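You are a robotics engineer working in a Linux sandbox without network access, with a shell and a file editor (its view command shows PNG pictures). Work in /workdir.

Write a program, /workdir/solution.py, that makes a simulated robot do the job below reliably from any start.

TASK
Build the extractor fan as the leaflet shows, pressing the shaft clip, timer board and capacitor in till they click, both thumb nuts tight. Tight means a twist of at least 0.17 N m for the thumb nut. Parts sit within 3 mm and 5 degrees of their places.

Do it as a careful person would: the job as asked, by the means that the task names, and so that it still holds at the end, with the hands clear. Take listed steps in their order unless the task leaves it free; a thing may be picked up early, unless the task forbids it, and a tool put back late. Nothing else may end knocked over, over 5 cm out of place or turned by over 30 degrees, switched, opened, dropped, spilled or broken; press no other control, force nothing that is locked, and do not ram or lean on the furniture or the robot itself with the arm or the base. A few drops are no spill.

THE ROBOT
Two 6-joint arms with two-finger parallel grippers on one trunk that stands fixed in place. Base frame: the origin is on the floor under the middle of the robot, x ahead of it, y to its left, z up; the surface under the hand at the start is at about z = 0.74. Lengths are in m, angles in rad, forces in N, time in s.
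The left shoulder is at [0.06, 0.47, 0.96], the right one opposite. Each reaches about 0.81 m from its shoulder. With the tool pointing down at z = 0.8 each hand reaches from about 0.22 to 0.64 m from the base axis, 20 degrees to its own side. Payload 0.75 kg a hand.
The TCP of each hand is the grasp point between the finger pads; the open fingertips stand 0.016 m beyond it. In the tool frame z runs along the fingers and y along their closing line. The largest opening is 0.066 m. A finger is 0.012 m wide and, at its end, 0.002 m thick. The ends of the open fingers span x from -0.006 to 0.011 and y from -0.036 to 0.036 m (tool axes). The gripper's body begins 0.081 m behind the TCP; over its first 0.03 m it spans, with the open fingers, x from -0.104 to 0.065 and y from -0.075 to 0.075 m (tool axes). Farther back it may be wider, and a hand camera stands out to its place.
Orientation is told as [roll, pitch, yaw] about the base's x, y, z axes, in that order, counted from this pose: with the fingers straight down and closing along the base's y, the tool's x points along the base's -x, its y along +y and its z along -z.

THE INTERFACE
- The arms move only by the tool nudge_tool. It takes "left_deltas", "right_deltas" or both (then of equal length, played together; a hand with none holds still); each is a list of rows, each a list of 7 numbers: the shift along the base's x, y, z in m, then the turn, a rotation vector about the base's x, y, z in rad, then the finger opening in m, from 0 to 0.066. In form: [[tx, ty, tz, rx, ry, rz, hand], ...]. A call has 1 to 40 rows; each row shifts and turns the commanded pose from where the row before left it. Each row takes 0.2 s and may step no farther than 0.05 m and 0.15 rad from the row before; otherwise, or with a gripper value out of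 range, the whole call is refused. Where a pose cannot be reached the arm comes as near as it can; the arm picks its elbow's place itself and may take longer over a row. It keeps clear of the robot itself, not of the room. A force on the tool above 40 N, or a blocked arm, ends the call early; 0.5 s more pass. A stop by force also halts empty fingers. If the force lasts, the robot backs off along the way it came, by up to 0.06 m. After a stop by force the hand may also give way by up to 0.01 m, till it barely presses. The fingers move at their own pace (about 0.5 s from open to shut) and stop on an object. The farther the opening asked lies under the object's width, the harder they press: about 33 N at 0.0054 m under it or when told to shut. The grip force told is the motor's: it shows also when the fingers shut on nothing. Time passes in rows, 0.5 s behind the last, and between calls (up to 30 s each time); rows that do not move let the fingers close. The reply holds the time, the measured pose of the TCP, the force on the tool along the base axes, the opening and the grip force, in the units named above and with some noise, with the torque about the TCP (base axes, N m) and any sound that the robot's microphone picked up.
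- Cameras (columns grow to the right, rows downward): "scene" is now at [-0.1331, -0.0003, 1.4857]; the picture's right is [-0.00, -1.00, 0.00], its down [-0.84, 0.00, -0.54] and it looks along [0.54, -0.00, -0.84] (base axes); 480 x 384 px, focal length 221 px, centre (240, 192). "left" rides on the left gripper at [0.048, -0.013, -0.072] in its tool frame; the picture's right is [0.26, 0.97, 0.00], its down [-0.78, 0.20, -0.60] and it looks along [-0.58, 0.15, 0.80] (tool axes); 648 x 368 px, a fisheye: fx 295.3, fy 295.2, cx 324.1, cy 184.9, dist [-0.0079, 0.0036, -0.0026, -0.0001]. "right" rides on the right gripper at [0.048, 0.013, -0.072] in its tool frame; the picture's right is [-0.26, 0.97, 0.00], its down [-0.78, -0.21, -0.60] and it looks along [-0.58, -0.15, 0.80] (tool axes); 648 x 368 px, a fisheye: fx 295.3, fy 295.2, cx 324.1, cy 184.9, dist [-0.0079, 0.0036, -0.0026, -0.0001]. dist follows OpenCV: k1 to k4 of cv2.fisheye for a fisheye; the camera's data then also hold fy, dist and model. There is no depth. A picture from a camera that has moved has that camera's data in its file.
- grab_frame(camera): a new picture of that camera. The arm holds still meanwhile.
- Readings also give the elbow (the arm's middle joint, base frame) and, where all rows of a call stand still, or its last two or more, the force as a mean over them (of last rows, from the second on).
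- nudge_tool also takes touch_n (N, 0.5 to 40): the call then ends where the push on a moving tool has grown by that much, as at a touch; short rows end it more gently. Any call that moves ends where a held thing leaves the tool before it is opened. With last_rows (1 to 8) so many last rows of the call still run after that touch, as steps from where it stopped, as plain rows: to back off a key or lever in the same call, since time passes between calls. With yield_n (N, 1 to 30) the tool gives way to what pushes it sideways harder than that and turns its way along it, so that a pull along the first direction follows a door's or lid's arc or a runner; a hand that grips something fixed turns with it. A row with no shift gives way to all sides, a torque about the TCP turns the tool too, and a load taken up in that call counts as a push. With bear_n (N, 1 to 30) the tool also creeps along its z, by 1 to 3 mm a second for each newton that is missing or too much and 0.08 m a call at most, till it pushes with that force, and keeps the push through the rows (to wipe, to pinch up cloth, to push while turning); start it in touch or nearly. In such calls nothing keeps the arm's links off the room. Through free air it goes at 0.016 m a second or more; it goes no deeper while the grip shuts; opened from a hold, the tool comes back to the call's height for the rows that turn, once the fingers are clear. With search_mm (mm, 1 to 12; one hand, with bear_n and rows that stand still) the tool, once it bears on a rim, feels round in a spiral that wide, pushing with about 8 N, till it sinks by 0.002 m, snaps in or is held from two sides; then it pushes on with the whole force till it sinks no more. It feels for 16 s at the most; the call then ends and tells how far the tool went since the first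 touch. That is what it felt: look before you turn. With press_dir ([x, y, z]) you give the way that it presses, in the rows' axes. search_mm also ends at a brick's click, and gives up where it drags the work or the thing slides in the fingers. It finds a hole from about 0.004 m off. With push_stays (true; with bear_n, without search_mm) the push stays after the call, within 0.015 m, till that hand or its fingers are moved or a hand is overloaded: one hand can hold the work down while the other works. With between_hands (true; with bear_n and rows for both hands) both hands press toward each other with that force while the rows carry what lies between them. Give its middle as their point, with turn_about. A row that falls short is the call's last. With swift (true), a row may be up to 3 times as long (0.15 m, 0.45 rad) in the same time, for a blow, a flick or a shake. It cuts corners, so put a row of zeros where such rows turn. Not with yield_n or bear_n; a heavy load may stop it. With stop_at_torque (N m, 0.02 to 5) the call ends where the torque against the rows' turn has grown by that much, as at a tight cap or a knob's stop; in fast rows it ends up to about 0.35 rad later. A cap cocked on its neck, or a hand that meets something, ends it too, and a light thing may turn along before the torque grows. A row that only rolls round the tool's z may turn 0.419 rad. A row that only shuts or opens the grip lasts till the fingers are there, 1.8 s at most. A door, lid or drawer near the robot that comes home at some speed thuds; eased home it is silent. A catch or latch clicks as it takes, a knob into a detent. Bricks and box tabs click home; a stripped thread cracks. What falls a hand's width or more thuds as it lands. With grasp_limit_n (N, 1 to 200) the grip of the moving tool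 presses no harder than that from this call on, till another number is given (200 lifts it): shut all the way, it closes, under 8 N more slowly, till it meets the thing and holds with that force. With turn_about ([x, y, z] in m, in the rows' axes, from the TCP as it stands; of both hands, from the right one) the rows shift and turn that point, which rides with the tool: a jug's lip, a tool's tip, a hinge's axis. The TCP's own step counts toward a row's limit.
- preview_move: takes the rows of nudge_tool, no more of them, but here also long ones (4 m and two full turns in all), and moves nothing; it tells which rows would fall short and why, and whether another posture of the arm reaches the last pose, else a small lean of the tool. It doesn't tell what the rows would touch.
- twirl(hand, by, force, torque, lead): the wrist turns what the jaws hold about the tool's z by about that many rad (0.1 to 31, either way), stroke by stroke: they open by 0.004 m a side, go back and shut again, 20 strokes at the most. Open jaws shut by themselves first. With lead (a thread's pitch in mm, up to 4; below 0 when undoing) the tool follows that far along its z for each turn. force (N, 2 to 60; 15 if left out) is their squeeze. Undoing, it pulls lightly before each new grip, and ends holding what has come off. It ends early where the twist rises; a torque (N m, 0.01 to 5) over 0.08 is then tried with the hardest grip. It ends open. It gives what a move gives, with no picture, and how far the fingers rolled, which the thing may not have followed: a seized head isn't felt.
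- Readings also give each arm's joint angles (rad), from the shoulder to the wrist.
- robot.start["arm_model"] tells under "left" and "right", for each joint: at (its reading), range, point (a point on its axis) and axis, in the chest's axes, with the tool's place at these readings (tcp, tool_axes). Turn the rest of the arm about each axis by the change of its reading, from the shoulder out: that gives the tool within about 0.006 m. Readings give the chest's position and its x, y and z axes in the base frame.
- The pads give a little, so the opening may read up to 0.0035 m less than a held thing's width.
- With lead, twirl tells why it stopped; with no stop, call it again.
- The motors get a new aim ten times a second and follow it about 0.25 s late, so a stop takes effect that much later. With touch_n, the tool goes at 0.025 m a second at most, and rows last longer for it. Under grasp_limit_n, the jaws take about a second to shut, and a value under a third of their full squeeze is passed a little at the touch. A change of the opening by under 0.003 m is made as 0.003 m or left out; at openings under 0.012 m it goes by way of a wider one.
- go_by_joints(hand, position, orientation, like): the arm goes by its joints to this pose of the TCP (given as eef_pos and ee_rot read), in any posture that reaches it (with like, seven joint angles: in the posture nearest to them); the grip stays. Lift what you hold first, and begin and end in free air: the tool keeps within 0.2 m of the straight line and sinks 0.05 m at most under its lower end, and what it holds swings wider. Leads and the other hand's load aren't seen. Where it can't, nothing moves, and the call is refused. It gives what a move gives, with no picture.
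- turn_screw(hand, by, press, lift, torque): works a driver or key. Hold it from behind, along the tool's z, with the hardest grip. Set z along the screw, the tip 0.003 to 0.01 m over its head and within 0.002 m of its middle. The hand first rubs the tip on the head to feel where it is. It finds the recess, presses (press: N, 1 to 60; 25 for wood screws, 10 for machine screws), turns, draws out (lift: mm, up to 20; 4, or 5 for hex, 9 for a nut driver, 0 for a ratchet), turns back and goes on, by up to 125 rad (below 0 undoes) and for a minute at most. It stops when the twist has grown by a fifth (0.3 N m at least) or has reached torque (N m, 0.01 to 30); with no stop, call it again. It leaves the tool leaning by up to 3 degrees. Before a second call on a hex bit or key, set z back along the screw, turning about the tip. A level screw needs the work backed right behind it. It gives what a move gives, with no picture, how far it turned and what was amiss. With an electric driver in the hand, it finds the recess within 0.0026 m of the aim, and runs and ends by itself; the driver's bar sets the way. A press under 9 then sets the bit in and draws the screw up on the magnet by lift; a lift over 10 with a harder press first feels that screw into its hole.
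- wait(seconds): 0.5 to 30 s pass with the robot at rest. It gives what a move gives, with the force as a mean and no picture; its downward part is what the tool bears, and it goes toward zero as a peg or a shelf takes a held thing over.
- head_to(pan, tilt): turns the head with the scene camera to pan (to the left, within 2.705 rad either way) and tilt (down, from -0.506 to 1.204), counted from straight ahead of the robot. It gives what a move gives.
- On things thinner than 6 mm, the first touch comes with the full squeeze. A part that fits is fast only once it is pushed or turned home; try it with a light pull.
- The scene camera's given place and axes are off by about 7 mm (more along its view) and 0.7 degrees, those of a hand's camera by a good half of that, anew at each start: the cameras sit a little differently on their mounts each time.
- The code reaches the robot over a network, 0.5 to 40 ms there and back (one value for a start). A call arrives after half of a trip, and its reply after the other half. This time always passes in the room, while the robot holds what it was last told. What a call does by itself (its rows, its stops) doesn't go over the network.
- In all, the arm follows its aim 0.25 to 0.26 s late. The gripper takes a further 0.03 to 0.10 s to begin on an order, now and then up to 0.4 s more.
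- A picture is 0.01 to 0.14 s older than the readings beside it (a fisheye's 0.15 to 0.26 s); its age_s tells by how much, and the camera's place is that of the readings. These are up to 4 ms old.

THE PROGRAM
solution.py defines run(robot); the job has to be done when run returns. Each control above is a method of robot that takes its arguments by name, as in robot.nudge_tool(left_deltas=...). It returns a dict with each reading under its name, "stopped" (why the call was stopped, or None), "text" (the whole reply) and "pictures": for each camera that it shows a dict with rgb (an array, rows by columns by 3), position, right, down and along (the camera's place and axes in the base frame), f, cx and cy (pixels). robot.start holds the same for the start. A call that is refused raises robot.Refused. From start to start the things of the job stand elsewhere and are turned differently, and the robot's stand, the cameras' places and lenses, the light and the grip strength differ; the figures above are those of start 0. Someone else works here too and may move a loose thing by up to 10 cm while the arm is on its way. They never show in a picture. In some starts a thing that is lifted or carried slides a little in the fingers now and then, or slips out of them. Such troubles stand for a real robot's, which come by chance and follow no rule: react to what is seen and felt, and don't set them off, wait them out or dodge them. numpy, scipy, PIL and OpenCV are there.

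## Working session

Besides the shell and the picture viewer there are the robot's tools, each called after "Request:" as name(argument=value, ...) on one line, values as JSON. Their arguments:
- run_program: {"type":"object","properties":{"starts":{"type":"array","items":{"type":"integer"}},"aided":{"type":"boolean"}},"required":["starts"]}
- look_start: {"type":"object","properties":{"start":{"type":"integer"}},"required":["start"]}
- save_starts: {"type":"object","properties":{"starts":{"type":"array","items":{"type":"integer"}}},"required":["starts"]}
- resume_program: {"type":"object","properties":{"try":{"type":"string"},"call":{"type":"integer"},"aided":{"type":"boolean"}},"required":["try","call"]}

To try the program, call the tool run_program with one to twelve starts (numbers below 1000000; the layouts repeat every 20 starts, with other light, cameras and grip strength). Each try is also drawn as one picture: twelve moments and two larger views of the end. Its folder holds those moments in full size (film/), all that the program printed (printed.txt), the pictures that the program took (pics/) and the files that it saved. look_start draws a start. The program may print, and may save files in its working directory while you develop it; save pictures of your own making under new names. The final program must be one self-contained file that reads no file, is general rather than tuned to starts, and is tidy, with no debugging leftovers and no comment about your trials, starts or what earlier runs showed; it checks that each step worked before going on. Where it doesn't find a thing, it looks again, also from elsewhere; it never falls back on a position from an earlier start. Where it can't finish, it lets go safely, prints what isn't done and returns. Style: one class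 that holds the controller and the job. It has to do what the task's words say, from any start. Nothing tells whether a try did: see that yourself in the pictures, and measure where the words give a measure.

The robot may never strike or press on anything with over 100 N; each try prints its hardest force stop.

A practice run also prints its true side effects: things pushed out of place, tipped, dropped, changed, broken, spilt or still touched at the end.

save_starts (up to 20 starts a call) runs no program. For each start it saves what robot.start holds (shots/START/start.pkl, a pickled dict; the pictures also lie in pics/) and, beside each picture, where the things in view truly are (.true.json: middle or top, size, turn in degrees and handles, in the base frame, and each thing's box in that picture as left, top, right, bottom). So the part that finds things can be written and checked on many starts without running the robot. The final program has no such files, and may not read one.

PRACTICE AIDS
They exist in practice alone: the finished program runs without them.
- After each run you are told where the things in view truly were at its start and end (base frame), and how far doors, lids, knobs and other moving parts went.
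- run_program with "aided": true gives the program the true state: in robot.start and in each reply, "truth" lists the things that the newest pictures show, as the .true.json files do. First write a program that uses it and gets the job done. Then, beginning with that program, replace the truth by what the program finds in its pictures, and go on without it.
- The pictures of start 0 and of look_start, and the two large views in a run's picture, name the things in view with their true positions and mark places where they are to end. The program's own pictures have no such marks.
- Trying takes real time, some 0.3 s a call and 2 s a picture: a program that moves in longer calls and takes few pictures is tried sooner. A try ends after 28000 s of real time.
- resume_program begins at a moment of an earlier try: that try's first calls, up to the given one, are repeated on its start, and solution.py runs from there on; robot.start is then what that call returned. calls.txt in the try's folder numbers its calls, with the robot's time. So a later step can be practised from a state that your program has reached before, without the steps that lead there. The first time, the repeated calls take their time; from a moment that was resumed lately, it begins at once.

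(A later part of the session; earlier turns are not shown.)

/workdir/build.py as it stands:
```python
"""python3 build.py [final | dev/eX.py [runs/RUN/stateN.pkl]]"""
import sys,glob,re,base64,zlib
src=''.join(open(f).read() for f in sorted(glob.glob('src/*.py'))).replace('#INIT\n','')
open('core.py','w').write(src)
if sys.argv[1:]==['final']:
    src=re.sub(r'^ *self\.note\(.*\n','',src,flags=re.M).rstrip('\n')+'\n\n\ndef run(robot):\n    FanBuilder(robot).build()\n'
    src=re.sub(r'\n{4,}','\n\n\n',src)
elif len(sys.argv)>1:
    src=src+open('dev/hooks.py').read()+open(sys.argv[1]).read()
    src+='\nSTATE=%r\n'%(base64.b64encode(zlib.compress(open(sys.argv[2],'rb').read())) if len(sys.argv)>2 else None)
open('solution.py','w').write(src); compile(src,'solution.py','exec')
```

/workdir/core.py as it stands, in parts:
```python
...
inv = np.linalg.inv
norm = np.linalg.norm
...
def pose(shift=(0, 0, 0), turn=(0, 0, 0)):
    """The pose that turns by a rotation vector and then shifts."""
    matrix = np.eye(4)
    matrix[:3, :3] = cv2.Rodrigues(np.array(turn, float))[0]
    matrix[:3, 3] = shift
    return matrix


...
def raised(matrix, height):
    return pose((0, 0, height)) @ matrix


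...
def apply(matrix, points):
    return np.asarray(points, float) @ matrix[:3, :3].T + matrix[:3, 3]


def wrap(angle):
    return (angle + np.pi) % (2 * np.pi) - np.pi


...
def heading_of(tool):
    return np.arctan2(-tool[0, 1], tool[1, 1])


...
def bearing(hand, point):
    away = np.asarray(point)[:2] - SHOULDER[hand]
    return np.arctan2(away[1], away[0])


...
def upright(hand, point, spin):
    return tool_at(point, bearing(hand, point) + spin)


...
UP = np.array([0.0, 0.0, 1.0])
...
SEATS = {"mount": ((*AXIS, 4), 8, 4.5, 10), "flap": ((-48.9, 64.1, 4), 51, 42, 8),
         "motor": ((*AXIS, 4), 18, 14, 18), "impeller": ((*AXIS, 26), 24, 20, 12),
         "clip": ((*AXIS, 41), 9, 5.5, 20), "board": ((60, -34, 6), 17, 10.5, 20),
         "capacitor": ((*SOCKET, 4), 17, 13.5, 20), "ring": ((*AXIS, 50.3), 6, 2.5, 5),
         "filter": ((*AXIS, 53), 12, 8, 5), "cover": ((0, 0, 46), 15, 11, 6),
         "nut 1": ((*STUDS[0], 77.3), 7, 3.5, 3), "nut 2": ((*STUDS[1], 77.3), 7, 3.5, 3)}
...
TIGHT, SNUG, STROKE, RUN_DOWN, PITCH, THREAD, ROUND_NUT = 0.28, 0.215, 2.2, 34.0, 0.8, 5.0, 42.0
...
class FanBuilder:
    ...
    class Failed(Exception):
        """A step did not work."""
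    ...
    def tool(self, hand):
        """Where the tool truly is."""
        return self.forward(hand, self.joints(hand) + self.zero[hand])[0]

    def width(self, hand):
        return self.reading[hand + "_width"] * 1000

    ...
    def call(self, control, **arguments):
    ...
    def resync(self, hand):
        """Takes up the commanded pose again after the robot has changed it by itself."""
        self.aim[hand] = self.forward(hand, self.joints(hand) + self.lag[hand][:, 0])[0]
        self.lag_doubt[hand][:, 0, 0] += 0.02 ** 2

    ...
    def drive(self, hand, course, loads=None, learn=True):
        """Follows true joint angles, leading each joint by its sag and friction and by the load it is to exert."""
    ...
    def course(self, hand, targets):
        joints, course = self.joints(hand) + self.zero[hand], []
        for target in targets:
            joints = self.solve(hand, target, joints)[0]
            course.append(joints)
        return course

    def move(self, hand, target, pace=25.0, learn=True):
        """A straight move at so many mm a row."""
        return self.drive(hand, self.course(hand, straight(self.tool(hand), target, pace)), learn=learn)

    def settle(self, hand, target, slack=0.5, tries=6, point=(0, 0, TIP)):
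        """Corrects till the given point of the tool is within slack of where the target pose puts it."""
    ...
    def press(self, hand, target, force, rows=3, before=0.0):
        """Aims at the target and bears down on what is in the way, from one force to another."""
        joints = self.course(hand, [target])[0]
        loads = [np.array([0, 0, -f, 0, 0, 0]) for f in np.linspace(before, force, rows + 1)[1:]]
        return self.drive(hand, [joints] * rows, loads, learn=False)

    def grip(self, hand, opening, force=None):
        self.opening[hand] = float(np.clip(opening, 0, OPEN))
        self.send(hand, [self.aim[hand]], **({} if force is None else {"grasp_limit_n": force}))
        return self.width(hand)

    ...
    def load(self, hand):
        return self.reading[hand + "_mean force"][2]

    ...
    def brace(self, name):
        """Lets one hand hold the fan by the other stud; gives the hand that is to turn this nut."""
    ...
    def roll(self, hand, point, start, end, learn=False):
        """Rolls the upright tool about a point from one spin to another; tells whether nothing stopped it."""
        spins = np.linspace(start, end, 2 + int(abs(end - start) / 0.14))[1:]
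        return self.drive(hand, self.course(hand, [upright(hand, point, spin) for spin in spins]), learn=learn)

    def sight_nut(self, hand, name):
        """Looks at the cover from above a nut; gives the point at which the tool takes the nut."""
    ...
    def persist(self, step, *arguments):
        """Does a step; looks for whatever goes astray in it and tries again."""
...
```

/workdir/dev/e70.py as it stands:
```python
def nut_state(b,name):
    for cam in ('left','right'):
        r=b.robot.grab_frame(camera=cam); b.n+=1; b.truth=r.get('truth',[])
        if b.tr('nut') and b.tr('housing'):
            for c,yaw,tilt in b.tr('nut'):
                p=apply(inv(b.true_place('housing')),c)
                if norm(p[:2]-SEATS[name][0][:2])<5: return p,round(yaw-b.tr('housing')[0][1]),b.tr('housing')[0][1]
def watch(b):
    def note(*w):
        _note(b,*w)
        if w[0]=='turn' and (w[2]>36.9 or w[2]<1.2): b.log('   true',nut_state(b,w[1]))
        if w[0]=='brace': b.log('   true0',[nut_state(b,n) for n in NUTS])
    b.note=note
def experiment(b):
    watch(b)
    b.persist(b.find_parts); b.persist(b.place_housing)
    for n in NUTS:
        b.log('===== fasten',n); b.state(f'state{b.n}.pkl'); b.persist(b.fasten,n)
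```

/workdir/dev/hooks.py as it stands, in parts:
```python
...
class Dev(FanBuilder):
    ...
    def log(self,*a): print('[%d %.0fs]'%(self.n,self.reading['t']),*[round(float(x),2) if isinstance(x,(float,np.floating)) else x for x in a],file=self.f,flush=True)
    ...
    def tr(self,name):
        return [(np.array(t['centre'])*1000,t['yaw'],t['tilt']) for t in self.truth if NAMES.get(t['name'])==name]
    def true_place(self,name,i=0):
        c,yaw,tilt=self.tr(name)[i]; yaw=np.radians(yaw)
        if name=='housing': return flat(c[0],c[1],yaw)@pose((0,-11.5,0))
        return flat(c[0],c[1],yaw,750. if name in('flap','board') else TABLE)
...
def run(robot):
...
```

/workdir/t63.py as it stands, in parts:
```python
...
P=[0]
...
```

```bash
cd /workdir; python3 nuts.py 053; grep -H -E "SOFT" runs/053_*/out.txt; cat > t93.py <<'EOF'
import re,sys,glob
for r in sorted(glob.glob('runs/'+sys.argv[1]+'_*')):
  L=open(f'{r}/out.txt').read()
  for k in (1,2):
    T=[(float(a),float(b),float(w)) for a,b,w in re.findall(r'turn nut %d (\S+) \S+ (\S+) (\S+)'%k,L)]
    print(r[5:],k,' '.join('%.1f:%d'%(a,round(b*100)) for a,b,w in T if a>37.2))
EOF
python3 t93.py 053; grep -A42 SOFT runs/053_start1014/out.txt | cut -c1-120
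```

```text
053_start1002 1 turn -5 z 79. base 0.01 [0.18, 0.2, 0.29] 38.5
053_start1002 2 turn 10 z 79. base 0.02 [0.22, 0.23, 0.23] 40.0
053_start1006 1 turn -3 z 79. base 0.03 [0.07, 0.23, 0.33] 38.05
053_start1006 2 turn -2 z 79. base 0.02 [0.25, 0.25, 0.3] 38.2
053_start1009 1 turn 1 z 79. base 0.02 [0.21, 0.27, 0.31] 37.9
053_start1009 2 turn 26 z 79. base 0.03 [0.17, 0.23, 0.3] 38.2
053_start1010 1 turn -7 z 79. base 0.03 [0.14, 0.15, 0.29] 38.65
053_start1010 2 turn 8 z 79. base 0.04 [0.09, 0.19, 0.28] 38.05
053_start1014 1 turn 12 z 79. base 0.02 [0.24, 0.26, 0.27] 40.9
053_start1014 2 turn 97 z 79. base 0.01 [0.22, 0.22, 0.25] 39.6
053_start120 1 turn -5 z 79. base 0.03 [0.07, 0.09, 0.29] 37.6
053_start120 2 turn 96 z 79. base 0.00 [0.23, 0.25, 0.25] 39.6
053_start129 1 turn 1 z 79. base 0.02 [0.08, 0.15, 0.29] 37.75
053_start129 2 turn -3 z 79. base 0.03 [0.17, 0.17, 0.34] 37.9
053_start136 1 turn -1 z 79. base 0.02 [0.14, 0.25, 0.32] 37.6
053_start136 2 turn 13 z 79. base 0.03 [0.18, 0.27, 0.32] 38.2
runs/053_start1002/out.txt:[587 1093s] SOFT right nut 2
runs/053_start1002/out.txt:[881 1379s] SOFT right nut 2
runs/053_start1014/out.txt:[672 1213s] SOFT right nut 2
053_start1002 1 37.3:3 37.6:4 37.9:18 38.0:20 38.2:5 38.4:15 38.5:29
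053_start1002 2 37.3:3 37.6:7 37.9:8 38.2:23 38.4:21 38.5:21 38.6:8 38.8:21 39.0:5 39.1:20 39.2:8 39.4:23 39.5:3 39.7:22 39.9:21 40.0:4
053_start1006 1 37.3:2 37.6:3 37.9:23 38.0:33
053_start1006 2 37.3:4 37.6:25 37.8:25 37.9:21 38.0:-1 38.2:30
053_start1009 1 37.3:3 37.6:21 37.8:27 37.9:31
053_start1009 2 37.3:6 37.6:5 37.9:17 38.0:23 38.2:30
053_start1010 1 37.3:9 37.6:9 37.9:15 38.0:11 38.2:1 38.4:14 38.5:12 38.6:29
053_start1010 2 37.3:4 37.6:7 37.9:19 38.0:28
053_start1014 1 37.3:5 37.6:5 37.9:20 38.0:26 38.2:18 38.4:2 38.5:18 38.6:-13 38.8:20 39.0:8 39.1:11 39.2:13 39.4:14 39.5:0 39.7:20 39.9:6 40.0:3 40.1:11 40.3:27 40.5:-17 40.6:18 40.8:24 40.9:17
053_start1014 2 37.3:5 37.6:3 37.9:4 38.2:14 38.4:14 38.5:13 38.6:19 38.8:21 39.0:22 39.1:22 39.2:22 39.4:25 39.5:21 39.6:18
053_start120 1 37.3:9 37.6:29
053_start120 2 37.3:-4 37.6:2 37.9:7 38.2:9 38.5:11 38.8:16 39.0:16 39.1:18 39.2:23 39.4:21 39.5:25 39.6:25
053_start129 1 37.3:8 37.6:15 37.8:29
053_start129 2 37.3:1 37.6:17 37.8:17 37.9:34
053_start136 1 37.3:14 37.5:25 37.6:32
053_start136 2 37.3:3 37.6:6 37.9:18 38.0:27 38.2:32
[672 1213s] SOFT right nut 2
[696 1241s] grip 22.8 0.05 (array([-74.8 , -59.57,  79.  ]), -98, 80.0)
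[702 1246s] spin -0.8 twist -0.026 [-1.74 -1.5  -0.04] 22.6 [-0.8  -0.19 -0.6 ] (-98, 80.0)
[708 1252s] spin -0.6 twist -0.048 [-0.52  0.15 -0.1 ] 22.1 [-0.03  0.09 -0.62] (-97, 80.0)
[714 1257s] spin -0.4 twist -0.056 [-0.44 -0.01 -0.06] 22.1 [-0.13  0.39 -0.52] (-86, 80.0)
[720 1263s] spin -0.2 twist -0.063 [-0.2  -0.9  -0.74] 22.1 [0.28 0.79 0.68] (-74, 80.0)
[726 1268s] spin 0.0 twist -0.041 [ 1.05  2.06 -0.01] 22.1 [-0.02  0.99 -0.23] (-63, 80.0)
[732 1274s] spin 0.2 twist -0.066 [-1.7  -1.36 -3.07] 22.1 [-1.51  0.6   0.38] (-51, 79.0)
[738 1279s] spin 0.4 twist -0.043 [-2.23 -1.55  0.08] 22.1 [-0.52  1.19 -0.03] (-40, 80.0)
[744 1285s] spin 0.6 twist -0.053 [ 2.63  4.41 -0.65] 22.1 [-0.72  1.19 -0.34] (-29, 80.0)
[750 1290s] spin 0.8 twist -0.038 [ 0.73  0.38 -2.16] 22.1 [-2.21  0.6   0.49] (-16, 79.0)
[756 1296s] spin 1.0 twist -0.033 [-0.4   0.36 -2.17] 22.1 [-2.31  0.6   0.49] (-6, 80.0)
[762 1301s] spin 1.2 twist -0.038 [-0.39  0.38 -1.99] 22.1 [-2.31  0.6   0.49] (6, 80.0)
[768 1307s] spin 1.4 twist -0.003 [-1.09 -0.64 -1.72] 22.1 [-2.6  0.4  0.5] (17, 80.0)
[774 1312s] spin 1.28 twist 0.095 [-0.37  0.31 -2.26] 22.1 [-2.51  0.5   0.49] (11, 80.0)
[780 1317s] spin 1.16 twist 0.095 [ 0.09  0.46 -1.94] 22.1 [-2.4   0.59  0.49] (4, 80.0)
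[786 1322s] spin 1.04 twist 0.084 [-0.02  0.49 -2.09] 22.1 [-2.31  0.59  0.49] (-3, 80.0)
[792 1328s] spin 0.92 twist 0.115 [ 1.28  1.5  -0.99] 22.1 [-1.71  0.89  0.29] (-9, 80.0)
[798 1333s] spin 0.8 twist 0.127 [ 1.8   1.66 -0.95] 22.1 [-1.81  0.9  -0.02] (-16, 80.0)
[804 1338s] spin 0.68 twist 0.114 [-0.85 -0.81 -1.65] 22.1 [-1.71  0.8  -0.11] (-22, 80.0)
[810 1344s] spin 0.56 twist 0.130 [-1.64 -1.68 -2.48] 22.1 [-0.8   1.09  0.48] (-28, 80.0)
[816 1349s] spin 0.44 twist 0.147 [ 0.54  0.26 -1.69] 21.8 [-0.71  0.99  0.48] (-34, 80.0)
[822 1354s] spin 0.32 twist 0.144 [ 1.71  2.25 -2.07] 21.8 [-0.41  1.09 -0.02] (-41, 80.0)
[828 1360s] spin 0.2 twist 0.172 [1.01 1.24 0.  ] 21.8 [-0.51  0.89 -0.32] (-48, 80.0)
[834 1365s] spin 0.08 twist 0.157 [ 0.17  0.65 -1.33] 21.8 [-0.81  0.69 -0.31] (-55, 80.0)
[840 1370s] spin -0.04 twist 0.144 [ 0.3   0.54 -1.51] 21.8 [-0.71  0.6  -0.31] (-62, 80.0)
[846 1375s] spin -0.16 twist 0.157 [ 0.16  0.42 -1.94] 22.1 [-0.81  0.4  -0.21] (-68, 80.0)
[852 1381s] spin -0.28 twist 0.147 [-0.86 -1.34 -1.52] 22.1 [-0.71  0.3  -0.21] (-75, 80.0)
[858 1386s] spin -0.4 twist 0.177 [ 0.97  0.4  -0.09] 22.1 [-0.31  0.5  -0.21] (-81, 80.0)
[864 1391s] spin -0.52 twist 0.184 [ 1.09  0.96 -0.37] 22.1 [-0.8   0.1  -0.19] (-87, 80.0)
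[870 1397s] spin -0.64 twist 0.260 [-0.02 -0.99 -1.94] 22.1 [ 0.7   1.19 -0.11] (-93, 80.0)
[876 1402s] spin -0.76 twist 0.222 [ 0.18  0.48 -1.18] 22.1 [-0.4   0.6  -0.31] (-98, 80.0)
[882 1407s] spin -0.88 twist 0.187 [ 0.83  1.54 -1.04] 22.6 [-1.3   0.71 -0.2 ] (-99, 80.0)
[888 1412s] spin -1.0 twist 0.059 [-0.95  0.52 -1.09] 22.6 [-1.68  1.32 -0.  ] (-99, 80.0)
[894 1418s] spin -1.12 twist 0.105 [-0.19 -0.3   0.06] 21.8 [-1.96  2.72 -0.21] (-99, 81.0)
[900 1423s] spin -1.24 twist 0.170 [1.14 4.4  0.2 ] 21.6 [-3.35  3.34  0.1 ] (-99, 81.0)
[905 1431s] tightened nut 2 [0.22 0.25 0.21 0.18] 0.25
[905 1431s] TRUE nut 2 [-74.8  -59.57  79.  ] -99 0 H (array([309.,  49., 782.]), 80.0)
[905 1431s] TRUE nut 2 [75.84 59.4  79.  ] -234 0 H (array([309.,  49., 782.]), 80.0)
[905 1431s] cpu 95.31
```

```bash
cd /workdir && grep -A44 SOFT runs/053_start1002/out.txt | grep -E "spin|grip|SOFT|tight" | sed -E 's/^\[[^]]*\] //; s/\[[^]]*\]//g' | paste - - - | cut -c1-150; for r in 1014 120; do grep -A75 "fasten nut 2" runs/053_start$r/out.txt | grep -E "lower|bear|pressed|seated|true0|turn nut 2 [0-9]\.|brace" | cut -c1-150; done
```

```text
SOFT right nut 2	grip 22.6 0.03 (array(), -54, -1.0)	spin -0.8 twist -0.123  22.1  (-53, -1.0)
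spin -0.6 twist -0.138  22.1  (-41, -1.0)	spin -0.4 twist -0.086  22.1  (-30, -1.0)	spin -0.2 twist -0.083  22.1  (-18, -1.0)
spin 0.0 twist -0.093  22.1  (-7, -1.0)	spin 0.2 twist -0.081  22.1  (4, -1.0)	spin 0.4 twist -0.086  22.1  (16, -1.0)
spin 0.6 twist -0.075  22.1  (28, -1.0)	spin 0.8 twist -0.093  22.1  (39, -1.0)	spin 1.0 twist -0.098  22.1  (51, -1.0)
spin 1.2 twist -0.085  22.1  (63, -1.0)	spin 1.4 twist -0.066  22.1  (74, -1.0)	spin 1.28 twist 0.002  22.1  (68, -1.0)
spin 1.16 twist -0.013  22.1  (61, -1.0)	spin 1.04 twist 0.007  22.1  (54, -1.0)	spin 0.92 twist 0.007  22.1  (47, -1.0)
spin 0.8 twist 0.037  22.1  (40, -1.0)	spin 0.68 twist 0.035  22.1  (33, -1.0)	spin 0.56 twist 0.012  22.1  (26, -1.0)
spin 0.44 twist -0.001  22.1  (19, -1.0)	spin 0.32 twist 0.004  22.1  (13, -1.0)	spin 0.2 twist 0.005  22.1  (6, -1.0)
spin 0.08 twist -0.015  22.1  (-1, -1.0)	spin -0.04 twist 0.002  22.1  (-8, -1.0)	spin -0.16 twist 0.025  22.1  (-15, -1.0)
spin -0.28 twist -0.011  22.1  (-21, -1.0)	spin -0.4 twist 0.035  22.1  (-28, -1.0)	spin -0.52 twist 0.042  22.1  (-35, -1.0)
spin -0.64 twist 0.057  22.1  (-41, -1.0)	spin -0.76 twist 0.072  22.1  (-47, -1.0)	spin -0.88 twist 0.122  22.1  (-52, -1.0)
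spin -1.0 twist 0.132  22.3  (-56, -1.0)	spin -1.12 twist 0.100  22.8  (-56, -1.0)	spin -1.24 twist 0.097  23.0  (-57, -1.0)
spin -1.36 twist 0.074  22.8  (-57, -1.0)	spin -1.48 twist -0.015  22.1  (-57, -1.0)	spin -1.6 twist 0.130  22.1  (-57, -1.0)
spin -1.72 twist 0.119  22.6  (-58, -1.0)	tightened nut 2  0.23	SOFT right nut 2
grip 22.1 0.02 (array(), -58, -1.0)	spin -0.8 twist -0.154  22.1  (-55, -1.0)	spin -0.6 twist -0.144  22.1  (-43, -1.0)
spin -0.4 twist -0.077  22.1  (-31, -1.0)	spin -0.2 twist -0.082  22.1  (-20, -1.0)	spin 0.0 twist -0.092  22.1  (-8, -1.0)
spin 0.2 twist -0.077  22.1  (3, -1.0)	spin 0.4 twist -0.085  22.1  (15, -1.0)	spin 0.6 twist -0.062  22.1  (26, -1.0)
spin 0.8 twist -0.062  22.1  (38, -1.0)	spin 1.0 twist -0.075  22.1  (50, -1.0)	spin 1.2 twist -0.090  22.1  (61, -1.0)
spin 1.4 twist -0.050  22.1  (73, -2.0)	spin 1.28 twist 0.025  22.1  (67, -2.0)	spin 1.16 twist 0.013  22.1  (60, -2.0)
spin 1.04 twist 0.013  22.1  (54, -2.0)	spin 0.92 twist 0.010  22.1  (47, -2.0)	spin 0.8 twist 0.003  22.1  (40, -2.0)
spin 0.68 twist 0.023  22.1  (33, -2.0)	spin 0.56 twist 0.031  22.1  (26, -2.0)	spin 0.44 twist 0.008  22.1  (19, -2.0)
spin 0.32 twist -0.012  22.1  (13, -2.0)	spin 0.2 twist 0.010  22.1  (6, -2.0)	spin 0.08 twist -0.007  22.1  (-2, -1.0)
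spin -0.04 twist 0.008  22.1  (-9, -1.0)	spin -0.16 twist -0.017  22.1  (-16, -1.0)	spin -0.28 twist 0.013  22.1  (-23, -1.0)
spin -0.4 twist 0.023  22.1  (-29, -1.0)	spin -0.52 twist 0.045  22.1  (-35, -1.0)	spin -0.64 twist 0.081  22.1  (-41, -1.0)
spin -0.76 twist 0.093  22.1  (-46, -1.0)	spin -0.88 twist 0.120  22.1  (-50, -1.0)	spin -1.0 twist 0.138  22.3  (-53, -1.0)
spin -1.12 twist 0.113  22.6  (-53, -2.0)	spin -1.24 twist 0.010  21.8  (-53, -2.0)	spin -1.36 twist 0.090  21.4  (-53, -2.0)
tightened nut 2  0.23		
[512 915s] lower [ 0.38 -0.46 11.27] [-0.81, 1.0, 0.5]
[513 917s] lower [ 0.49 -0.85  9.6 ] [0.76, -0.54, 0.16]
[514 918s] lower [ 0.3  -0.96  8.28] [-0.73, 0.92, 0.68]
[515 920s] lower [-0.5   0.23  5.92] [-0.54, 0.71, 0.33]
[516 921s] lower [-0.67  0.33  3.43] [-0.93, 1.25, -0.15]
[517 923s] lower [-0.56  0.13  3.45] [-1.6, 2.64, 2.03]
[518 924s] lower [-0.16 -0.36  3.57] [-0.41, 0.13, 1.6]
[519 926s] bear 3 [-0.57  0.23  1.73] [-0.19, -0.37, 2.93]
[520 928s] bear 3 [-0.57  0.23  1.73] [-0.62, 0.19, 2.87]
[521 929s] pressed nut 2 1.63 False
[525 933s] seated nut 2 [0.12 0.36 1.47] 0.28
[536 948s] brace left 0.16 0.38 22.3 [-1.6   1.08 -0.94]
[539 950s] true0 None
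[557 977s] turn nut 2 1.1 1.1 -0.0 22.1 [-0.02 -2.02 -0.09] [0.02, 0.01, 9.17] [1.26, 0.85, -0.46]
[558 979s] turn nut 2 2.2 0.0 -0.01 22.1 [ 0.07 -0.91 -0.41] [0.53, -0.01, 9.04] [-0.85, -1.17, 0.01]
[559 982s] turn nut 2 3.3 -1.1 -0.02 22.1 [-0.4   1.02 -0.72] [0.72, 0.04, 9.25] [0.47, 0.85, 5.14]
[560 984s] turn nut 2 4.4 -2.2 0.01 22.1 [-0.58  1.62 -0.52] [0.39, -1.84, 7.06] [-1.35, 1.03, 0.12]
[569 1003s] turn nut 2 5.5 1.1 0.02 22.1 [-0.62 -0.01 -0.72] [0.25, -1.77, 8.12] [1.51, 2.13, -1.93]
[570 1006s] turn nut 2 6.6 0.0 0.04 22.1 [ 0.17  0.19 -1.02] [1.29, -0.78, 6.28] [0.83, -0.03, 2.59]
[571 1008s] turn nut 2 7.7 -1.1 0.01 22.1 [ 0.38  0.1  -1.12] [-0.05, 0.58, 8.03] [0.31, -0.76, -2.32]
[572 1011s] turn nut 2 8.8 -2.2 0.02 22.1 [ 0.31  0.11 -1.3 ] [0.4, 0.22, 7.56] [-0.4, -0.78, -0.29]
[581 1030s] turn nut 2 9.9 1.1 -0.02 21.8 [ 0.88 -0.03 -1.31] [1.1, -0.58, 5.8] [3.06, 2.57, -1.15]
[383 734s] lower [ 0.62 -0.1   8.28] [0.14, -0.57, 0.53]
[384 735s] lower [ 0.05 -0.79  3.88] [0.44, -0.2, 0.8]
[385 737s] lower [ 0.16 -0.69  1.78] [-0.75, 0.0, 9.88]
[386 738s] bear 3 [ 0.08 -0.6  -0.2 ] [2.06, -2.46, 2.91]
[387 740s] bear 3 [ 0.08 -0.6  -0.2 ] [1.17, -1.13, 3.09]
[388 741s] pressed nut 2 -0.2 False
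[392 745s] seated nut 2 [ 0.11  1.91 -0.17] 0.39
[402 763s] brace right 0.27 0.6 22.6 [-0.41 -0.11  0.24]
[404 765s] true0 (array([-75.9 , -59.27,  84.  ]), 23, -165.0)
[422 797s] turn nut 2 1.1 1.1 0.04 22.2 [ 0.9  -0.25 -0.05] [-0.46, -0.56, 8.81] [-0.47, 0.23, 0.2]
[423 800s] turn nut 2 2.2 0.0 -0.01 22.1 [-2.17 -1.58 -0.12] [-0.45, 0.79, 7.8] [0.52, -3.86, -1.51]
[424 802s] turn nut 2 3.3 -1.1 0.02 22.1 [-3.47 -3.49 -0.22] [0.62, -0.08, 7.67] [-2.68, -0.71, 0.08]
[425 805s] turn nut 2 4.4 -2.2 0.03 22.1 [-2.78 -2.69 -0.22] [-0.02, -0.24, 7.38] [-1.25, -0.8, -2.59]
[433 822s] turn nut 2 5.5 1.1 0.0 21.9 [-2.29 -0.77 -0.14] [0.83, 1.51, 6.93] [-0.07, -4.0, -1.37]
[434 825s] turn nut 2 6.6 0.0 -0.01 21.9 [-2.39 -1.08 -0.24] [0.46, 1.86, 7.3] [-2.75, -1.03, -0.02]
[435 828s] turn nut 2 7.7 -1.1 0.02 21.9 [-2.19 -1.38 -0.44] [0.09, -0.01, 6.75] [-2.03, 0.24, -0.13]
[436 830s] turn nut 2 8.8 -2.2 0.04 21.9 [-1.79 -1.57 -0.44] [-0.65, 0.68, 6.92] [-1.06, -1.18, -1.5]
[444 848s] turn nut 2 9.9 1.1 0.01 21.7 [-1.28 -1.46 -0.43] [-0.17, 0.85, 6.61] [-0.95, -1.41, -0.02]
```

```bash
cd /workdir && cat > t94.py <<'EOF'
import re,sys,glob,subprocess
rows={tuple(l.split()[:2]):l.split()[3] for l in subprocess.run('python3 nuts.py '+' '.join(sys.argv[1:]),shell=True,capture_output=True,text=True).stdout.splitlines()}
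for pre in sys.argv[1:]:
 for r in sorted(glob.glob(f'runs/{pre}_*')):
  L=open(f'{r}/out.txt').read()
  E=[(m[0],int(m[4])) for m in re.findall(r'TRUE nut (\d) \[ *(\S+) +(\S+) +(\S+) *\] (\S+)',L) if abs(float(m[1])-75)<3 and abs(float(m[2])-60)<3]
  C=re.findall(r'TRUE cover (\[.*?\] \S+ \S+)',L)
  if len(E)>1: print(r[5:],rows.get((r[5:],'1')),rows.get((r[5:],'2')),'nut1 loosened by',(E[-1][1]-E[0][1]+180)%360-180,C[-1:] )
EOF
python3 t94.py 040 045 048 053
```

```text
040_start121 11 12 nut1 loosened by 1 ['[-0.6  -0.15 67.  ] 180 0']
040_start122 13 11 nut1 loosened by -3 ['[-1.46  0.83 66.  ] 180 0']
040_start124 16 69 nut1 loosened by -2 ['[-0.05  1.06 66.  ] 0 0']
040_start125 15 10 nut1 loosened by 3 ['[ 0.08  0.32 66.  ] 180 0']
040_start128 4 13 nut1 loosened by 0 ['[-0.21 -0.87 66.  ] 0 0']
040_start129 14 86 nut1 loosened by -3 ['[ 0.04  0.45 66.  ] 180 0']
040_start130 15 13 nut1 loosened by 0 ['[-0.47  0.33 66.  ] 0 0']
040_start135 60 11 nut1 loosened by 0 ['[-0.75 -0.56 66.  ] 0 0']
045_start120 12 97 nut1 loosened by 1 ['[ 0.53  0.74 67.  ] 180 0']
045_start123 14 13 nut1 loosened by 1 ['[-0.6  -0.15 67.  ] 180 0']
045_start126 12 11 nut1 loosened by -1 ['[-0.19  0.5  66.  ] -180 0']
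045_start127 71 13 nut1 loosened by -1 ['[-0.25  0.1  66.  ] 179 0']
045_start131 9 16 nut1 loosened by 6 ['[ 0.73 -0.56 66.  ] 0 0']
045_start132 14 12 nut1 loosened by 3 ['[ 1.08  0.37 66.  ] 180 0']
045_start133 9 17 nut1 loosened by -2 ['[ 0.61 -0.19 66.  ] 0 0']
045_start136 14 86 nut1 loosened by 1 ['[ 0.14  0.32 67.  ] 180 0']
045_start137 15 9 nut1 loosened by 0 ['[ 0.62  0.47 66.  ] 0 0']
045_start138 127 156 nut1 loosened by 0 ['[ 1.43 -0.12 66.  ] 0 0']
045_start139 12 14 nut1 loosened by 0 ['[ 1.11  0.37 66.  ] 0 0']
048_start1000 8 10 nut1 loosened by 5 ['[ 0.75 -0.56 66.  ] 180 0']
048_start1001 7 13 nut1 loosened by -2 ['[ 0.96 -0.54 66.  ] 180 0']
048_start1002 8 93 nut1 loosened by 1 ['[ 1.09  0.78 66.  ] 0 0']
048_start1003 13 13 nut1 loosened by -1 ['[-0.35 -1.03 66.  ] 180 0']
048_start1004 14 11 nut1 loosened by 4 ['[-0.11  0.32 67.  ] 180 0']
048_start1005 28 17 nut1 loosened by 1 ['[ 0.47  0.33 66.  ] 180 0']
048_start1006 6 88 nut1 loosened by 7 ['[ 0.25  0.1  66.  ] 180 0']
048_start1008 -72 8 nut1 loosened by 2 ['[ 0.45  0.11 66.  ] 0 0']
048_start1009 11 84 nut1 loosened by 5 ['[ 0.19  0.5  66.  ] 180 0']
048_start1010 89 26 nut1 loosened by 3 ['[ 0.51  0.7  66.  ] 0 0']
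048_start1014 87 9 nut1 loosened by 4 ['[ 0.42 -0.49 67.  ] -1 0']
048_start1015 12 12 nut1 loosened by 0 ['[-0.09 -1.03 67.  ] 0 0']
053_start1002 -5 10 nut1 loosened by 4 []
053_start1006 -3 -2 nut1 loosened by 5 []
053_start1009 1 26 nut1 loosened by 5 []
053_start1010 -7 8 nut1 loosened by -3 []
053_start1014 12 97 nut1 loosened by 3 []
053_start120 -5 96 nut1 loosened by -7 []
053_start129 1 -3 nut1 loosened by 5 []
053_start136 -1 13 nut1 loosened by 5 []
```

```bash
cd /workdir && sed '/^def experiment/,$d' dev/e70.py > dev/e74.py && cat >> dev/e74.py <<'EOF'
def spin(b,h,a):
    z=b.aim[h][:3,2]; k=int(abs(a)/0.41)+1; o=b.opening[h]/1000
    rows=[[0.,0.,0.,*map(float,z*a/k),o]]*k+[[0.]*6+[o]]*2
    r=b.call('nudge_tool',**{h+'_deltas':rows}); b.aim[h]=b.aim[h]@pose(turn=(0,0,a))
    if r['stopped']: b.resync(h)
def ang(b,n):
    if b.tr('nut') and b.tr('housing'):
        for c,yaw,tilt in b.tr('nut'):
            p=apply(inv(b.true_place('housing')),c)
            if norm(p[:2]-SEATS[n][0][:2])<5: return round(p[2]),round(yaw-b.tr('housing')[0][1])%360,tilt
def fast(b,h,n,P,count,sign):
    for i in range(count):
        b.settle(h,upright(h,P[0],sign*STROKE),0.8,2)
        if b.grip(h,0,200)<19: raise b.Failed('lost nut')
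        spin(b,h,sign*2*STROKE); P[0]=np.r_[(apply(b.tool(h),(0,0,8))+P[0])[:2]/2,P[0][2]]
        b.grip(h,ROUND_NUT)
        if i<count-1 or sign>0: spin(b,h,-sign*2*STROKE)
def cur(b,h,P): return wrap(heading_of(b.tool(h))-bearing(h,P[0]))
def ramp(b,h,n,P,idle,tag):
    out=[]; t=35.2; peak=0
    for s in range(4):
        b.settle(h,upright(h,P[0],STROKE),0.6,3); b.grip(h,0,200); c=STROKE
        while c>0.01-STROKE:
            step=min(0.15 if peak>0.11 else 0.3 if t>36 else 1.1,c+STROKE); b.roll(h,P[0],c,c-step); c-=step; t+=step
            w=b.reading[h+'_torque'][2]-idle; peak=max(peak,w)
            if t>36.5: out.append('%.1f:%d@%s'%(t,round(w*100),(ang(b,n) or [0,'?'])[1]))
            if w>0.2: out.append('('+','.join('%d'%round(100*(b.call('wait',seconds=0.5)[h+'_torque'][2]-idle)) for _ in range(3))+')')
            if peak>0.3 or peak>max(w+0.08,0.2) or norm((b.tool(h)[:3,3]-P[0])[:2])>4.5: break
        b.grip(h,ROUND_NUT)
        if peak>0.2: break
        spin(b,h,cur(b,h,P)-STROKE)
    b.log('RAMP',tag,' '.join(out))
def experiment(b):
    b.persist(b.find_parts); b.persist(b.place_housing)
    cover=b.where['cover'][0,3]*1000%2<1
    if cover: b.persist(b.install,'cover')
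    n='nut 1'; b.persist(b.install,n); h=b.brace(n); P=[b.sight_nut(h,n)]; b.log('COVER',cover,h)
    b.roll(h,P[0]+18*UP,STROKE+0.5,STROKE); idle=np.mean([b.call('wait',seconds=0.5)[h+'_torque'][2] for _ in range(10)])
    for v in '0ABDC':
        if v!='0':
            spin(b,h,cur(b,h,P)+STROKE); fast(b,h,n,P,10,-1)
        T=upright(h,P[0],STROKE); b.settle(h,T,0.6,4); b.log(v,'before',ang(b,n)); b.grip(h,0,200); b.log(v,'gripped',ang(b,n),b.width(h))
        if v in 'ABC':
            T=b.tool(h); b.settle(h,raised(T,2.5),0.5,3); b.log(v,'lifted',ang(b,n),b.load(h))
        if v=='A':
            b.press(h,T,8); b.log('pressed',b.load(h),ang(b,n)); spin(b,h,2*STROKE); b.press(h,b.tool(h),1,2,8)
        elif v=='B':
            b.drive(h,b.course(h,[upright(h,T[:3,3]+z*UP,s) for z,s in zip(np.linspace(2.5,-1.5,33),np.linspace(STROKE,-STROKE,33))]),learn=False)
        else:
            if v=='C': b.grip(h,ROUND_NUT); b.settle(h,T,0.6,4); b.grip(h,0,200)
            for i in range(4): b.roll(h,P[0],STROKE-1.1*i,STROKE-1.1*i-1.1)
        b.log(v,'first',ang(b,n),b.load(h)); b.grip(h,ROUND_NUT); b.move(h,raised(b.tool(h),2),3); spin(b,h,-2*STROKE)
        fast(b,h,n,P,7,1); ramp(b,h,n,P,idle,v)
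    spin(b,h,cur(b,h,P)-1.0); b.settle(h,upright(h,P[0],1.0),0.6,3)
    r=b.call('twirl',hand=h,by=2.0,force=33,torque=0.3,lead=0.8); b.log('TWIRL',ang(b,n),r['stopped'])
EOF
python3 build.py dev/e74.py
```

```text
(no output)
```

Request:
run_program(starts=[1010,1014,120,136], aided=true)

```text
start 1010: the program ran to its end; ended at 1429 s after 775 calls; force stops 0; side effects: wf housing is still touched; wf nut1 is still touched; picture: runs/054_start1010/film.png
truly, at the start (base frame, m): fan housing middle [0.593, 0.178, 0.782], turned 72.0 degrees; draught flap middle [0.379, -0.013, 0.781], turned -92.0 degrees; rubber motor mount middle [0.578, 0.478, 0.748], turned 37.0 degrees; fan motor middle [0.576, 0.379, 0.763], turned -115.0 degrees; blue impeller middle [0.471, 0.63, 0.75], turned 17.0 degrees; grey inlet ring middle [0.627, 0.599, 0.747], turned 113.0 degrees; round lint filter middle [0.353, -0.221, 0.747], turned -95.0 degrees; grille cover middle [0.635, -0.125, 0.76], turned 80.0 degrees; red shaft clip middle [0.695, 0.322, 0.746], turned 151.0 degrees; timer board middle [0.421, -0.014, 0.779], turned 178.0 degrees; capacitor middle [0.515, 0.019, 0.752], turned -168.0 degrees; thumb nut middle [0.217, 0.324, 0.747], turned -79.0 degrees; thumb nut middle [0.447, 0.277, 0.747], turned -147.0 degrees; small slotted holder middle [0.402, -0.013, 0.756], turned -92.0 degrees
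truly, at the end (base frame, m): fan housing middle [0.333, 0.125, 0.782], turned 23.0 degrees; draught flap middle [0.379, -0.013, 0.781], turned -92.0 degrees; rubber motor mount middle [0.578, 0.478, 0.748], turned 37.0 degrees; fan motor middle [0.576, 0.379, 0.763], turned -115.0 degrees; blue impeller middle [0.471, 0.63, 0.75], turned 17.0 degrees; grey inlet ring middle [0.627, 0.599, 0.747], turned 113.0 degrees; round lint filter middle [0.353, -0.221, 0.747], turned -95.0 degrees; grille cover middle [0.635, -0.125, 0.76], turned 80.0 degrees; timer board middle [0.421, -0.014, 0.779], turned 178.0 degrees; capacitor middle [0.515, 0.019, 0.752], turned -168.0 degrees; thumb nut middle [0.217, 0.324, 0.747], turned -79.0 degrees; thumb nut middle [0.382, 0.199, 0.819], turned -43.0 degrees; small slotted holder middle [0.402, -0.013, 0.756], turned -92.0 degrees

start 1014: the program ran to its end; ended at 789 s after 429 calls; force stops 0; side effects: wf housing is still touched; picture: runs/054_start1014/film.png
truly, at the start (base frame, m): fan housing middle [0.418, 0.341, 0.782], turned 2.0 degrees; draught flap middle [0.55, 0.105, 0.781], turned -64.0 degrees; rubber motor mount middle [0.429, 0.166, 0.748], turned -155.0 degrees; fan motor middle [0.571, 0.331, 0.763], turned -138.0 degrees; blue impeller middle [0.319, 0.558, 0.75], turned 142.0 degrees; grey inlet ring middle [0.616, 0.455, 0.747], turned 144.0 degrees; round lint filter middle [0.39, -0.18, 0.747], turned -83.0 degrees; grille cover middle [0.565, -0.057, 0.76], turned -11.0 degrees; timer board middle [0.587, 0.124, 0.779], turned -154.0 degrees; capacitor middle [0.439, 0.083, 0.752], turned -126.0 degrees; thumb nut middle [0.481, 0.542, 0.747], turned -146.0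 degrees; small slotted holder middle [0.57, 0.115, 0.756], turned -64.0 degrees
truly, at the end (base frame, m): fan housing middle [0.293, 0.019, 0.782], turned 99.0 degrees; rubber motor mount middle [0.429, 0.166, 0.748], turned -155.0 degrees; fan motor middle [0.616, 0.29, 0.763], turned -139.0 degrees; blue impeller middle [0.319, 0.558, 0.75], turned 142.0 degrees; grey inlet ring middle [0.616, 0.455, 0.747], turned 144.0 degrees; round lint filter middle [0.39, -0.18, 0.747], turned -83.0 degrees; grille cover middle [0.304, 0.021, 0.806], turned 99.0 degrees; timer board middle [0.587, 0.124, 0.779], turned -154.0 degrees; capacitor middle [0.439, 0.083, 0.752], turned -126.0 degrees; thumb nut middle [0.233, 0.086, 0.819], turned -157.0 degrees; small slotted holder middle [0.57, 0.115, 0.756], turned -64.0 degrees
EXC iment
    spin(b,h,cur(b,h,P)+STROKE); fast(b,h,n,P,10,-1)
                                 ~~~~^^^^^^^^^^^^^^^
  File "solution.py", line 2106, in fast
    if b.grip(h,0,200)<19: raise b.Failed('lost nut')
                           ^^^^^^^^^^^^^^^^^^^^^^^^^^
<run_path>.FanBuilder.Failed: lost nut

start 120: the program ran to its end; ended at 1446 s after 785 calls; force stops 0; side effects: wf housing is still touched; wf nut1 is still touched; picture: runs/054_start120/film.png
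truly, at the start (base frame, m): fan housing middle [0.628, 0.126, 0.782], turned 81.0 degrees; draught flap middle [0.514, -0.051, 0.781], turned -96.0 degrees; rubber motor mount middle [0.423, 0.221, 0.748], turned -94.0 degrees; fan motor middle [0.38, 0.08, 0.763], turned 76.0 degrees; blue impeller middle [0.449, 0.456, 0.75], turned -55.0 degrees; grey inlet ring middle [0.617, 0.58, 0.747], turned -163.0 degrees; round lint filter middle [0.344, -0.171, 0.747], turned 98.0 degrees; grille cover middle [0.612, -0.231, 0.76], turned -12.0 degrees; red shaft clip middle [0.434, 0.374, 0.746], turned -164.0 degrees; timer board middle [0.555, -0.055, 0.779], turned 174.0 degrees; capacitor middle [0.43, -0.06, 0.752], turned 105.0 degrees; thumb nut middle [0.507, 0.338, 0.747], turned -108.0 degrees; thumb nut middle [0.453, 0.126, 0.747], turned 91.0 degrees; small slotted holder middle [0.536, -0.053, 0.756], turned -96.0 degrees
truly, at the end (base frame, m): fan housing middle [0.318, 0.059, 0.782], turned -123.0 degrees; draught flap middle [0.514, -0.051, 0.781], turned -96.0 degrees; fan motor middle [0.357, 0.209, 0.763], turned 76.0 degrees; blue impeller middle [0.449, 0.456, 0.75], turned -55.0 degrees; grey inlet ring middle [0.617, 0.58, 0.747], turned -163.0 degrees; round lint filter middle [0.344, -0.171, 0.747], turned 98.0 degrees; grille cover middle [0.612, -0.231, 0.76], turned -12.0 degrees; timer board middle [0.555, -0.055, 0.779], turned 174.0 degrees; capacitor middle [0.43, -0.06, 0.752], turned 105.0 degrees; thumb nut middle [0.507, 0.338, 0.747], turned -108.0 degrees; thumb nut middle [0.319, -0.03, 0.819], turned -159.0 degrees; small slotted holder middle [0.536, -0.053, 0.756], turned -96.0 degrees

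start 136: the program ran to its end; ended at 937 s after 492 calls; force stops 0; side effects: wf housing is still touched; picture: runs/054_start136/film.png
truly, at the start (base frame, m): fan housing middle [0.354, 0.134, 0.782], turned 88.0 degrees; draught flap middle [0.433, -0.056, 0.781], turned -101.0 degrees; rubber motor mount middle [0.323, -0.045, 0.748], turned 155.0 degrees; fan motor middle [0.358, 0.362, 0.763], turned -85.0 degrees; blue impeller middle [0.345, 0.48, 0.75], turned 0.0 degrees; grey inlet ring middle [0.503, 0.365, 0.747], turned -22.0 degrees; round lint filter middle [0.468, -0.245, 0.747], turned 0.0 degrees; grille cover middle [0.609, -0.123, 0.76], turned 88.0 degrees; red shaft clip middle [0.579, 0.485, 0.746], turned 155.0 degrees; timer board middle [0.474, -0.064, 0.779], turned 169.0 degrees; capacitor middle [0.503, 0.101, 0.752], turned 170.0 degrees; thumb nut middle [0.514, 0.248, 0.747], turned 5.0 degrees; thumb nut middle [0.56, 0.156, 0.747], turned 56.0 degrees; small slotted holder middle [0.456, -0.061, 0.756], turned -101.0 degrees
truly, at the end (base frame, m): fan housing middle [0.306, 0.048, 0.782], turned -118.0 degrees; draught flap middle [0.433, -0.056, 0.781], turned -101.0 degrees; rubber motor mount middle [0.303, -0.089, 0.748], turned 139.0 degrees; fan motor middle [0.358, 0.362, 0.763], turned -85.0 degrees; blue impeller middle [0.345, 0.48, 0.75], turned 0.0 degrees; grey inlet ring middle [0.503, 0.365, 0.747], turned -22.0 degrees; round lint filter middle [0.468, -0.245, 0.747], turned 0.0 degrees; grille cover middle [0.296, 0.053, 0.806], turned 62.0 degrees; timer board middle [0.474, -0.064, 0.779], turned 169.0 degrees; capacitor middle [0.503, 0.101, 0.752], turned 170.0 degrees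; thumb nut middle [0.313, -0.041, 0.819], turned -7.0 degrees; small slotted holder middle [0.456, -0.061, 0.756], turned -101.0 degrees
EXC iment
    spin(b,h,cur(b,h,P)+STROKE); fast(b,h,n,P,10,-1)
                                 ~~~~^^^^^^^^^^^^^^^
  File "solution.py", line 2106, in fast
    if b.grip(h,0,200)<19: raise b.Failed('lost nut')
                           ^^^^^^^^^^^^^^^^^^^^^^^^^^
<run_path>.FanBuilder.Failed: lost nut
```

```bash
cd /workdir; for r in runs/054_*; do echo $r; sed -n '/COVER/,$p' $r/out.txt | sed -E 's/^\[[^]]*\] //' | tr '\n' '|' | sed 's/|RAMP/\n  RAMP/g; s/|\([ABCD] before\)/\n\1/g' | cut -c1-700; echo; done
```

```text
runs/054_start1010
COVER False left|0 before (84, 170, 0)|0 gripped (84, 169, 0) 22.0|0 first (83, 277, 0) 0.24
  RAMP 0 36.6:2@231 36.9:1@214 37.2:0@196 37.5:5@179 37.8:23@162 (22,19,21) 37.9:26@155 (21,23,22) 38.1:24@155 (21,23,25) 38.2:2@155
A before (84, 128, 0)|A gripped (84, 125, 0) 22.0|A lifted (86, 125, 0) -0.79|pressed 13.57 (84, 126, 0)|A first (83, 235, 0) 4.31
  RAMP A 36.6:4@195 36.9:-2@178 37.2:1@161 37.5:-1@143 37.8:13@127 37.9:21@119 (19,23,23) 38.1:28@111 (23,23,21) 38.2:27@110 (25,21,21) 38.4:3@110
B before (84, 90, 0)|B gripped (84, 90, 0) 22.0|B lifted (86, 89, 0) -0.95|B first (83, 198, 0) 2.0
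  RAMP B 36.6:2@158 36.9:0@141 37.2:-1@124 37.5:-2@106 37.8:5@89 38.1:-1@72 38.4:-2@55 38.7:-4@37 39.0:8@20 39.3:25@5 (24,19,20) 39.4:30@359 (26,27,26)
D before (84, 345, 0)|D gripped (84, 343, 0) 22.0|D first (83, 92, 0) 2.73
  RAMP D 36.6:3@51 36.9:2@34 37.2:1@17 37.5:4@359 37.8:12@343 37.9:22@335 (22,20,19) 38.1:30@329 (26,22,24)
C before (84, 308, 0)|C gripped (84, 308, 0) 22.0|C lifted (86, 309, 0) -0.94|C first (83, 58, 0) -0.52
  RAMP C 36.6:3@15 36.9:-1@357 37.2:4@341 37.5:3@323 37.8:17@307 37.9:24@299 (21,22,20) 38.1:25@293 (26,22,21) 38.2:24@292 (21,20,24) 38.4:8@293|  !! twirl the grip shut on nothing ['fingers rolled: 0.803', 'strokes: 1', 'stopped: the grip shut on nothing']|TWIRL (79, 294, 0) the grip shut on nothing|cpu 58.19|

runs/054_start1014
COVER True left|0 before (84, 134, 0)|0 gripped (84, 135, 0) 22.8|0 first (83, 243, 0) 0.22
  RAMP 0 36.6:7@221 36.9:3@204 37.2:6@187 37.5:5@169 37.8:14@153 37.9:23@145 (12,12,13) 38.1:30@138 (17,16,12) 38.2:37@133 (18,16,15)
A before (84, 115, 0)|A gripped (84, 115, 0) 22.1|A lifted (85, 115, 0) -0.64|pressed 14.34 (84, 116, 0)|A first (83, 226, 0) 1.28
  RAMP A 36.6:5@184 36.9:10@168 37.2:5@150 37.5:8@132 37.8:11@115 38.1:24@105 (18,15,10) 38.2:21@103 (16,10,7) 38.4:7@104|  !! nudge_tool stopped in row 5 (left hand): the held thing left the tool; the commanded pose is now the measured one ['stopped in row 5 (left hand): the held thing left the tool; the commanded pose is now the measured one']|  !! nudge_tool None ['left hand out of reach, approached as far as the arm can: row 7 (row 7: joint 6 at its end (1 is at the shoulder); short by 0.001 m and 0.401 rad)']|Traceback (most recent call last):|  File "solution.py", line 2063, in run|    try: experiment(b)|         ~~~~~~~~~~^^^|  File "solution.py", line 2133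, in experiment|    spin(b,h

runs/054_start120
COVER False right|0 before (84, 151, 0)|0 gripped (84, 153, 0) 22.2|0 first (84, 265, 0) -0.03
  RAMP 0 36.6:4@229 36.9:4@211 37.2:3@193 37.5:5@176 37.8:24@159 (21,20,19) 37.9:27@151 (23,25,21) 38.1:37@151 (38,36,35)
A before (84, 148, 0)|A gripped (84, 149, 0) 22.8|A lifted (87, 149, 0) 0.03|pressed 13.6 (84, 149, 0)|A first (83, 258, 0) 4.16
  RAMP A 36.6:-2@227 36.9:5@210 37.2:0@193 37.5:5@175 37.8:5@158 38.1:21@141 (18,20,19) 38.2:25@134 (25,20,22) 38.4:27@131 (25,25,26) 38.5:1@131
B before (84, 123, 0)|B gripped (84, 122, 0) 21.9|B lifted (87, 122, 0) -1.25|B first (83, 232, 0) 6.41
  RAMP B 36.6:1@190 36.9:0@174 37.2:8@157 37.5:3@140 37.8:6@123 38.1:4@106 38.4:3@88 38.7:4@71 39.0:5@54 39.3:22@37 (19,21,20) 39.4:25@29 (27,27,24) 39.6:35@28 (35,34,35)
D before (84, 16, 0)|D gripped (84, 17, 0) 21.7|D first (83, 126, 0) 0.19
  RAMP D 36.6:4@85 36.9:4@67 37.2:6@51 37.5:4@33 37.8:9@16 38.1:26@359 (24,22,22) 38.2:36@353 (37,34,37)
C before (84, 340, 0)|C gripped (84, 340, 0) 21.9|C lifted (86, 340, 0) -1.18|C first (83, 86, 0) 0.0
  RAMP C 36.6:3@48 36.9:3@31 37.2:2@14 37.5:4@357 37.8:14@340 37.9:27@331 (26,17,19) 38.1:24@323 (21,24,22) 38.2:41@323 (34,35,31)|  !! twirl the grip shut on nothing ['fingers rolled: 0.803', 'strokes: 1', 'stopped: the grip shut on nothing']|TWIRL (79, 324, 0) the grip shut on nothing|cpu 86.33|

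runs/054_start136
COVER True right|0 before (84, 8, 0)|0 gripped (84, 8, 0) 22.5|0 first (83, 117, 0) 0.18
  RAMP 0 36.6:0@144 36.9:-5@144 37.2:-4@144 37.5:2@144 37.8:-2@144 38.1:-2@144 38.4:1@144 38.7:3@144 39.0:-2@144 39.3:1@144 39.6:-5@144 39.9:2@114 40.2:0@114 40.5:-2@114 40.8:1@114 41.1:2@114 41.4:-3@114 41.7:1@114 42.0:0@114 42.3:2@114 42.6:0@114 42.9:-1@114 43.2:1@114 43.5:-1@114 43.8:2@114 44.0:-1@114 44.3:-2@114 44.6:2@114 44.9:2@114 45.2:0@114 45.5:0@114 45.8:3@114 46.1:6@114 46.4:3@114 46.7:0@114 47.0:1@114 47.3:2@114 47.6:-2@114 47.9:-1@114 48.2:2@114 48.4:0@114 48.7:-2@114 49.0:0@114 49.3:-1@114 49.6:4@114 49.9:0@114 50.2:2@114 50.5:-4@114 50.8:-2@114 51.1:3@114 51.4:1@114 51.7:1@114 52.0:5@114 52.3:2@114 52.6:1@114 52.8:4@114|Traceback (most recent call last):|  File "solution.py", 
```

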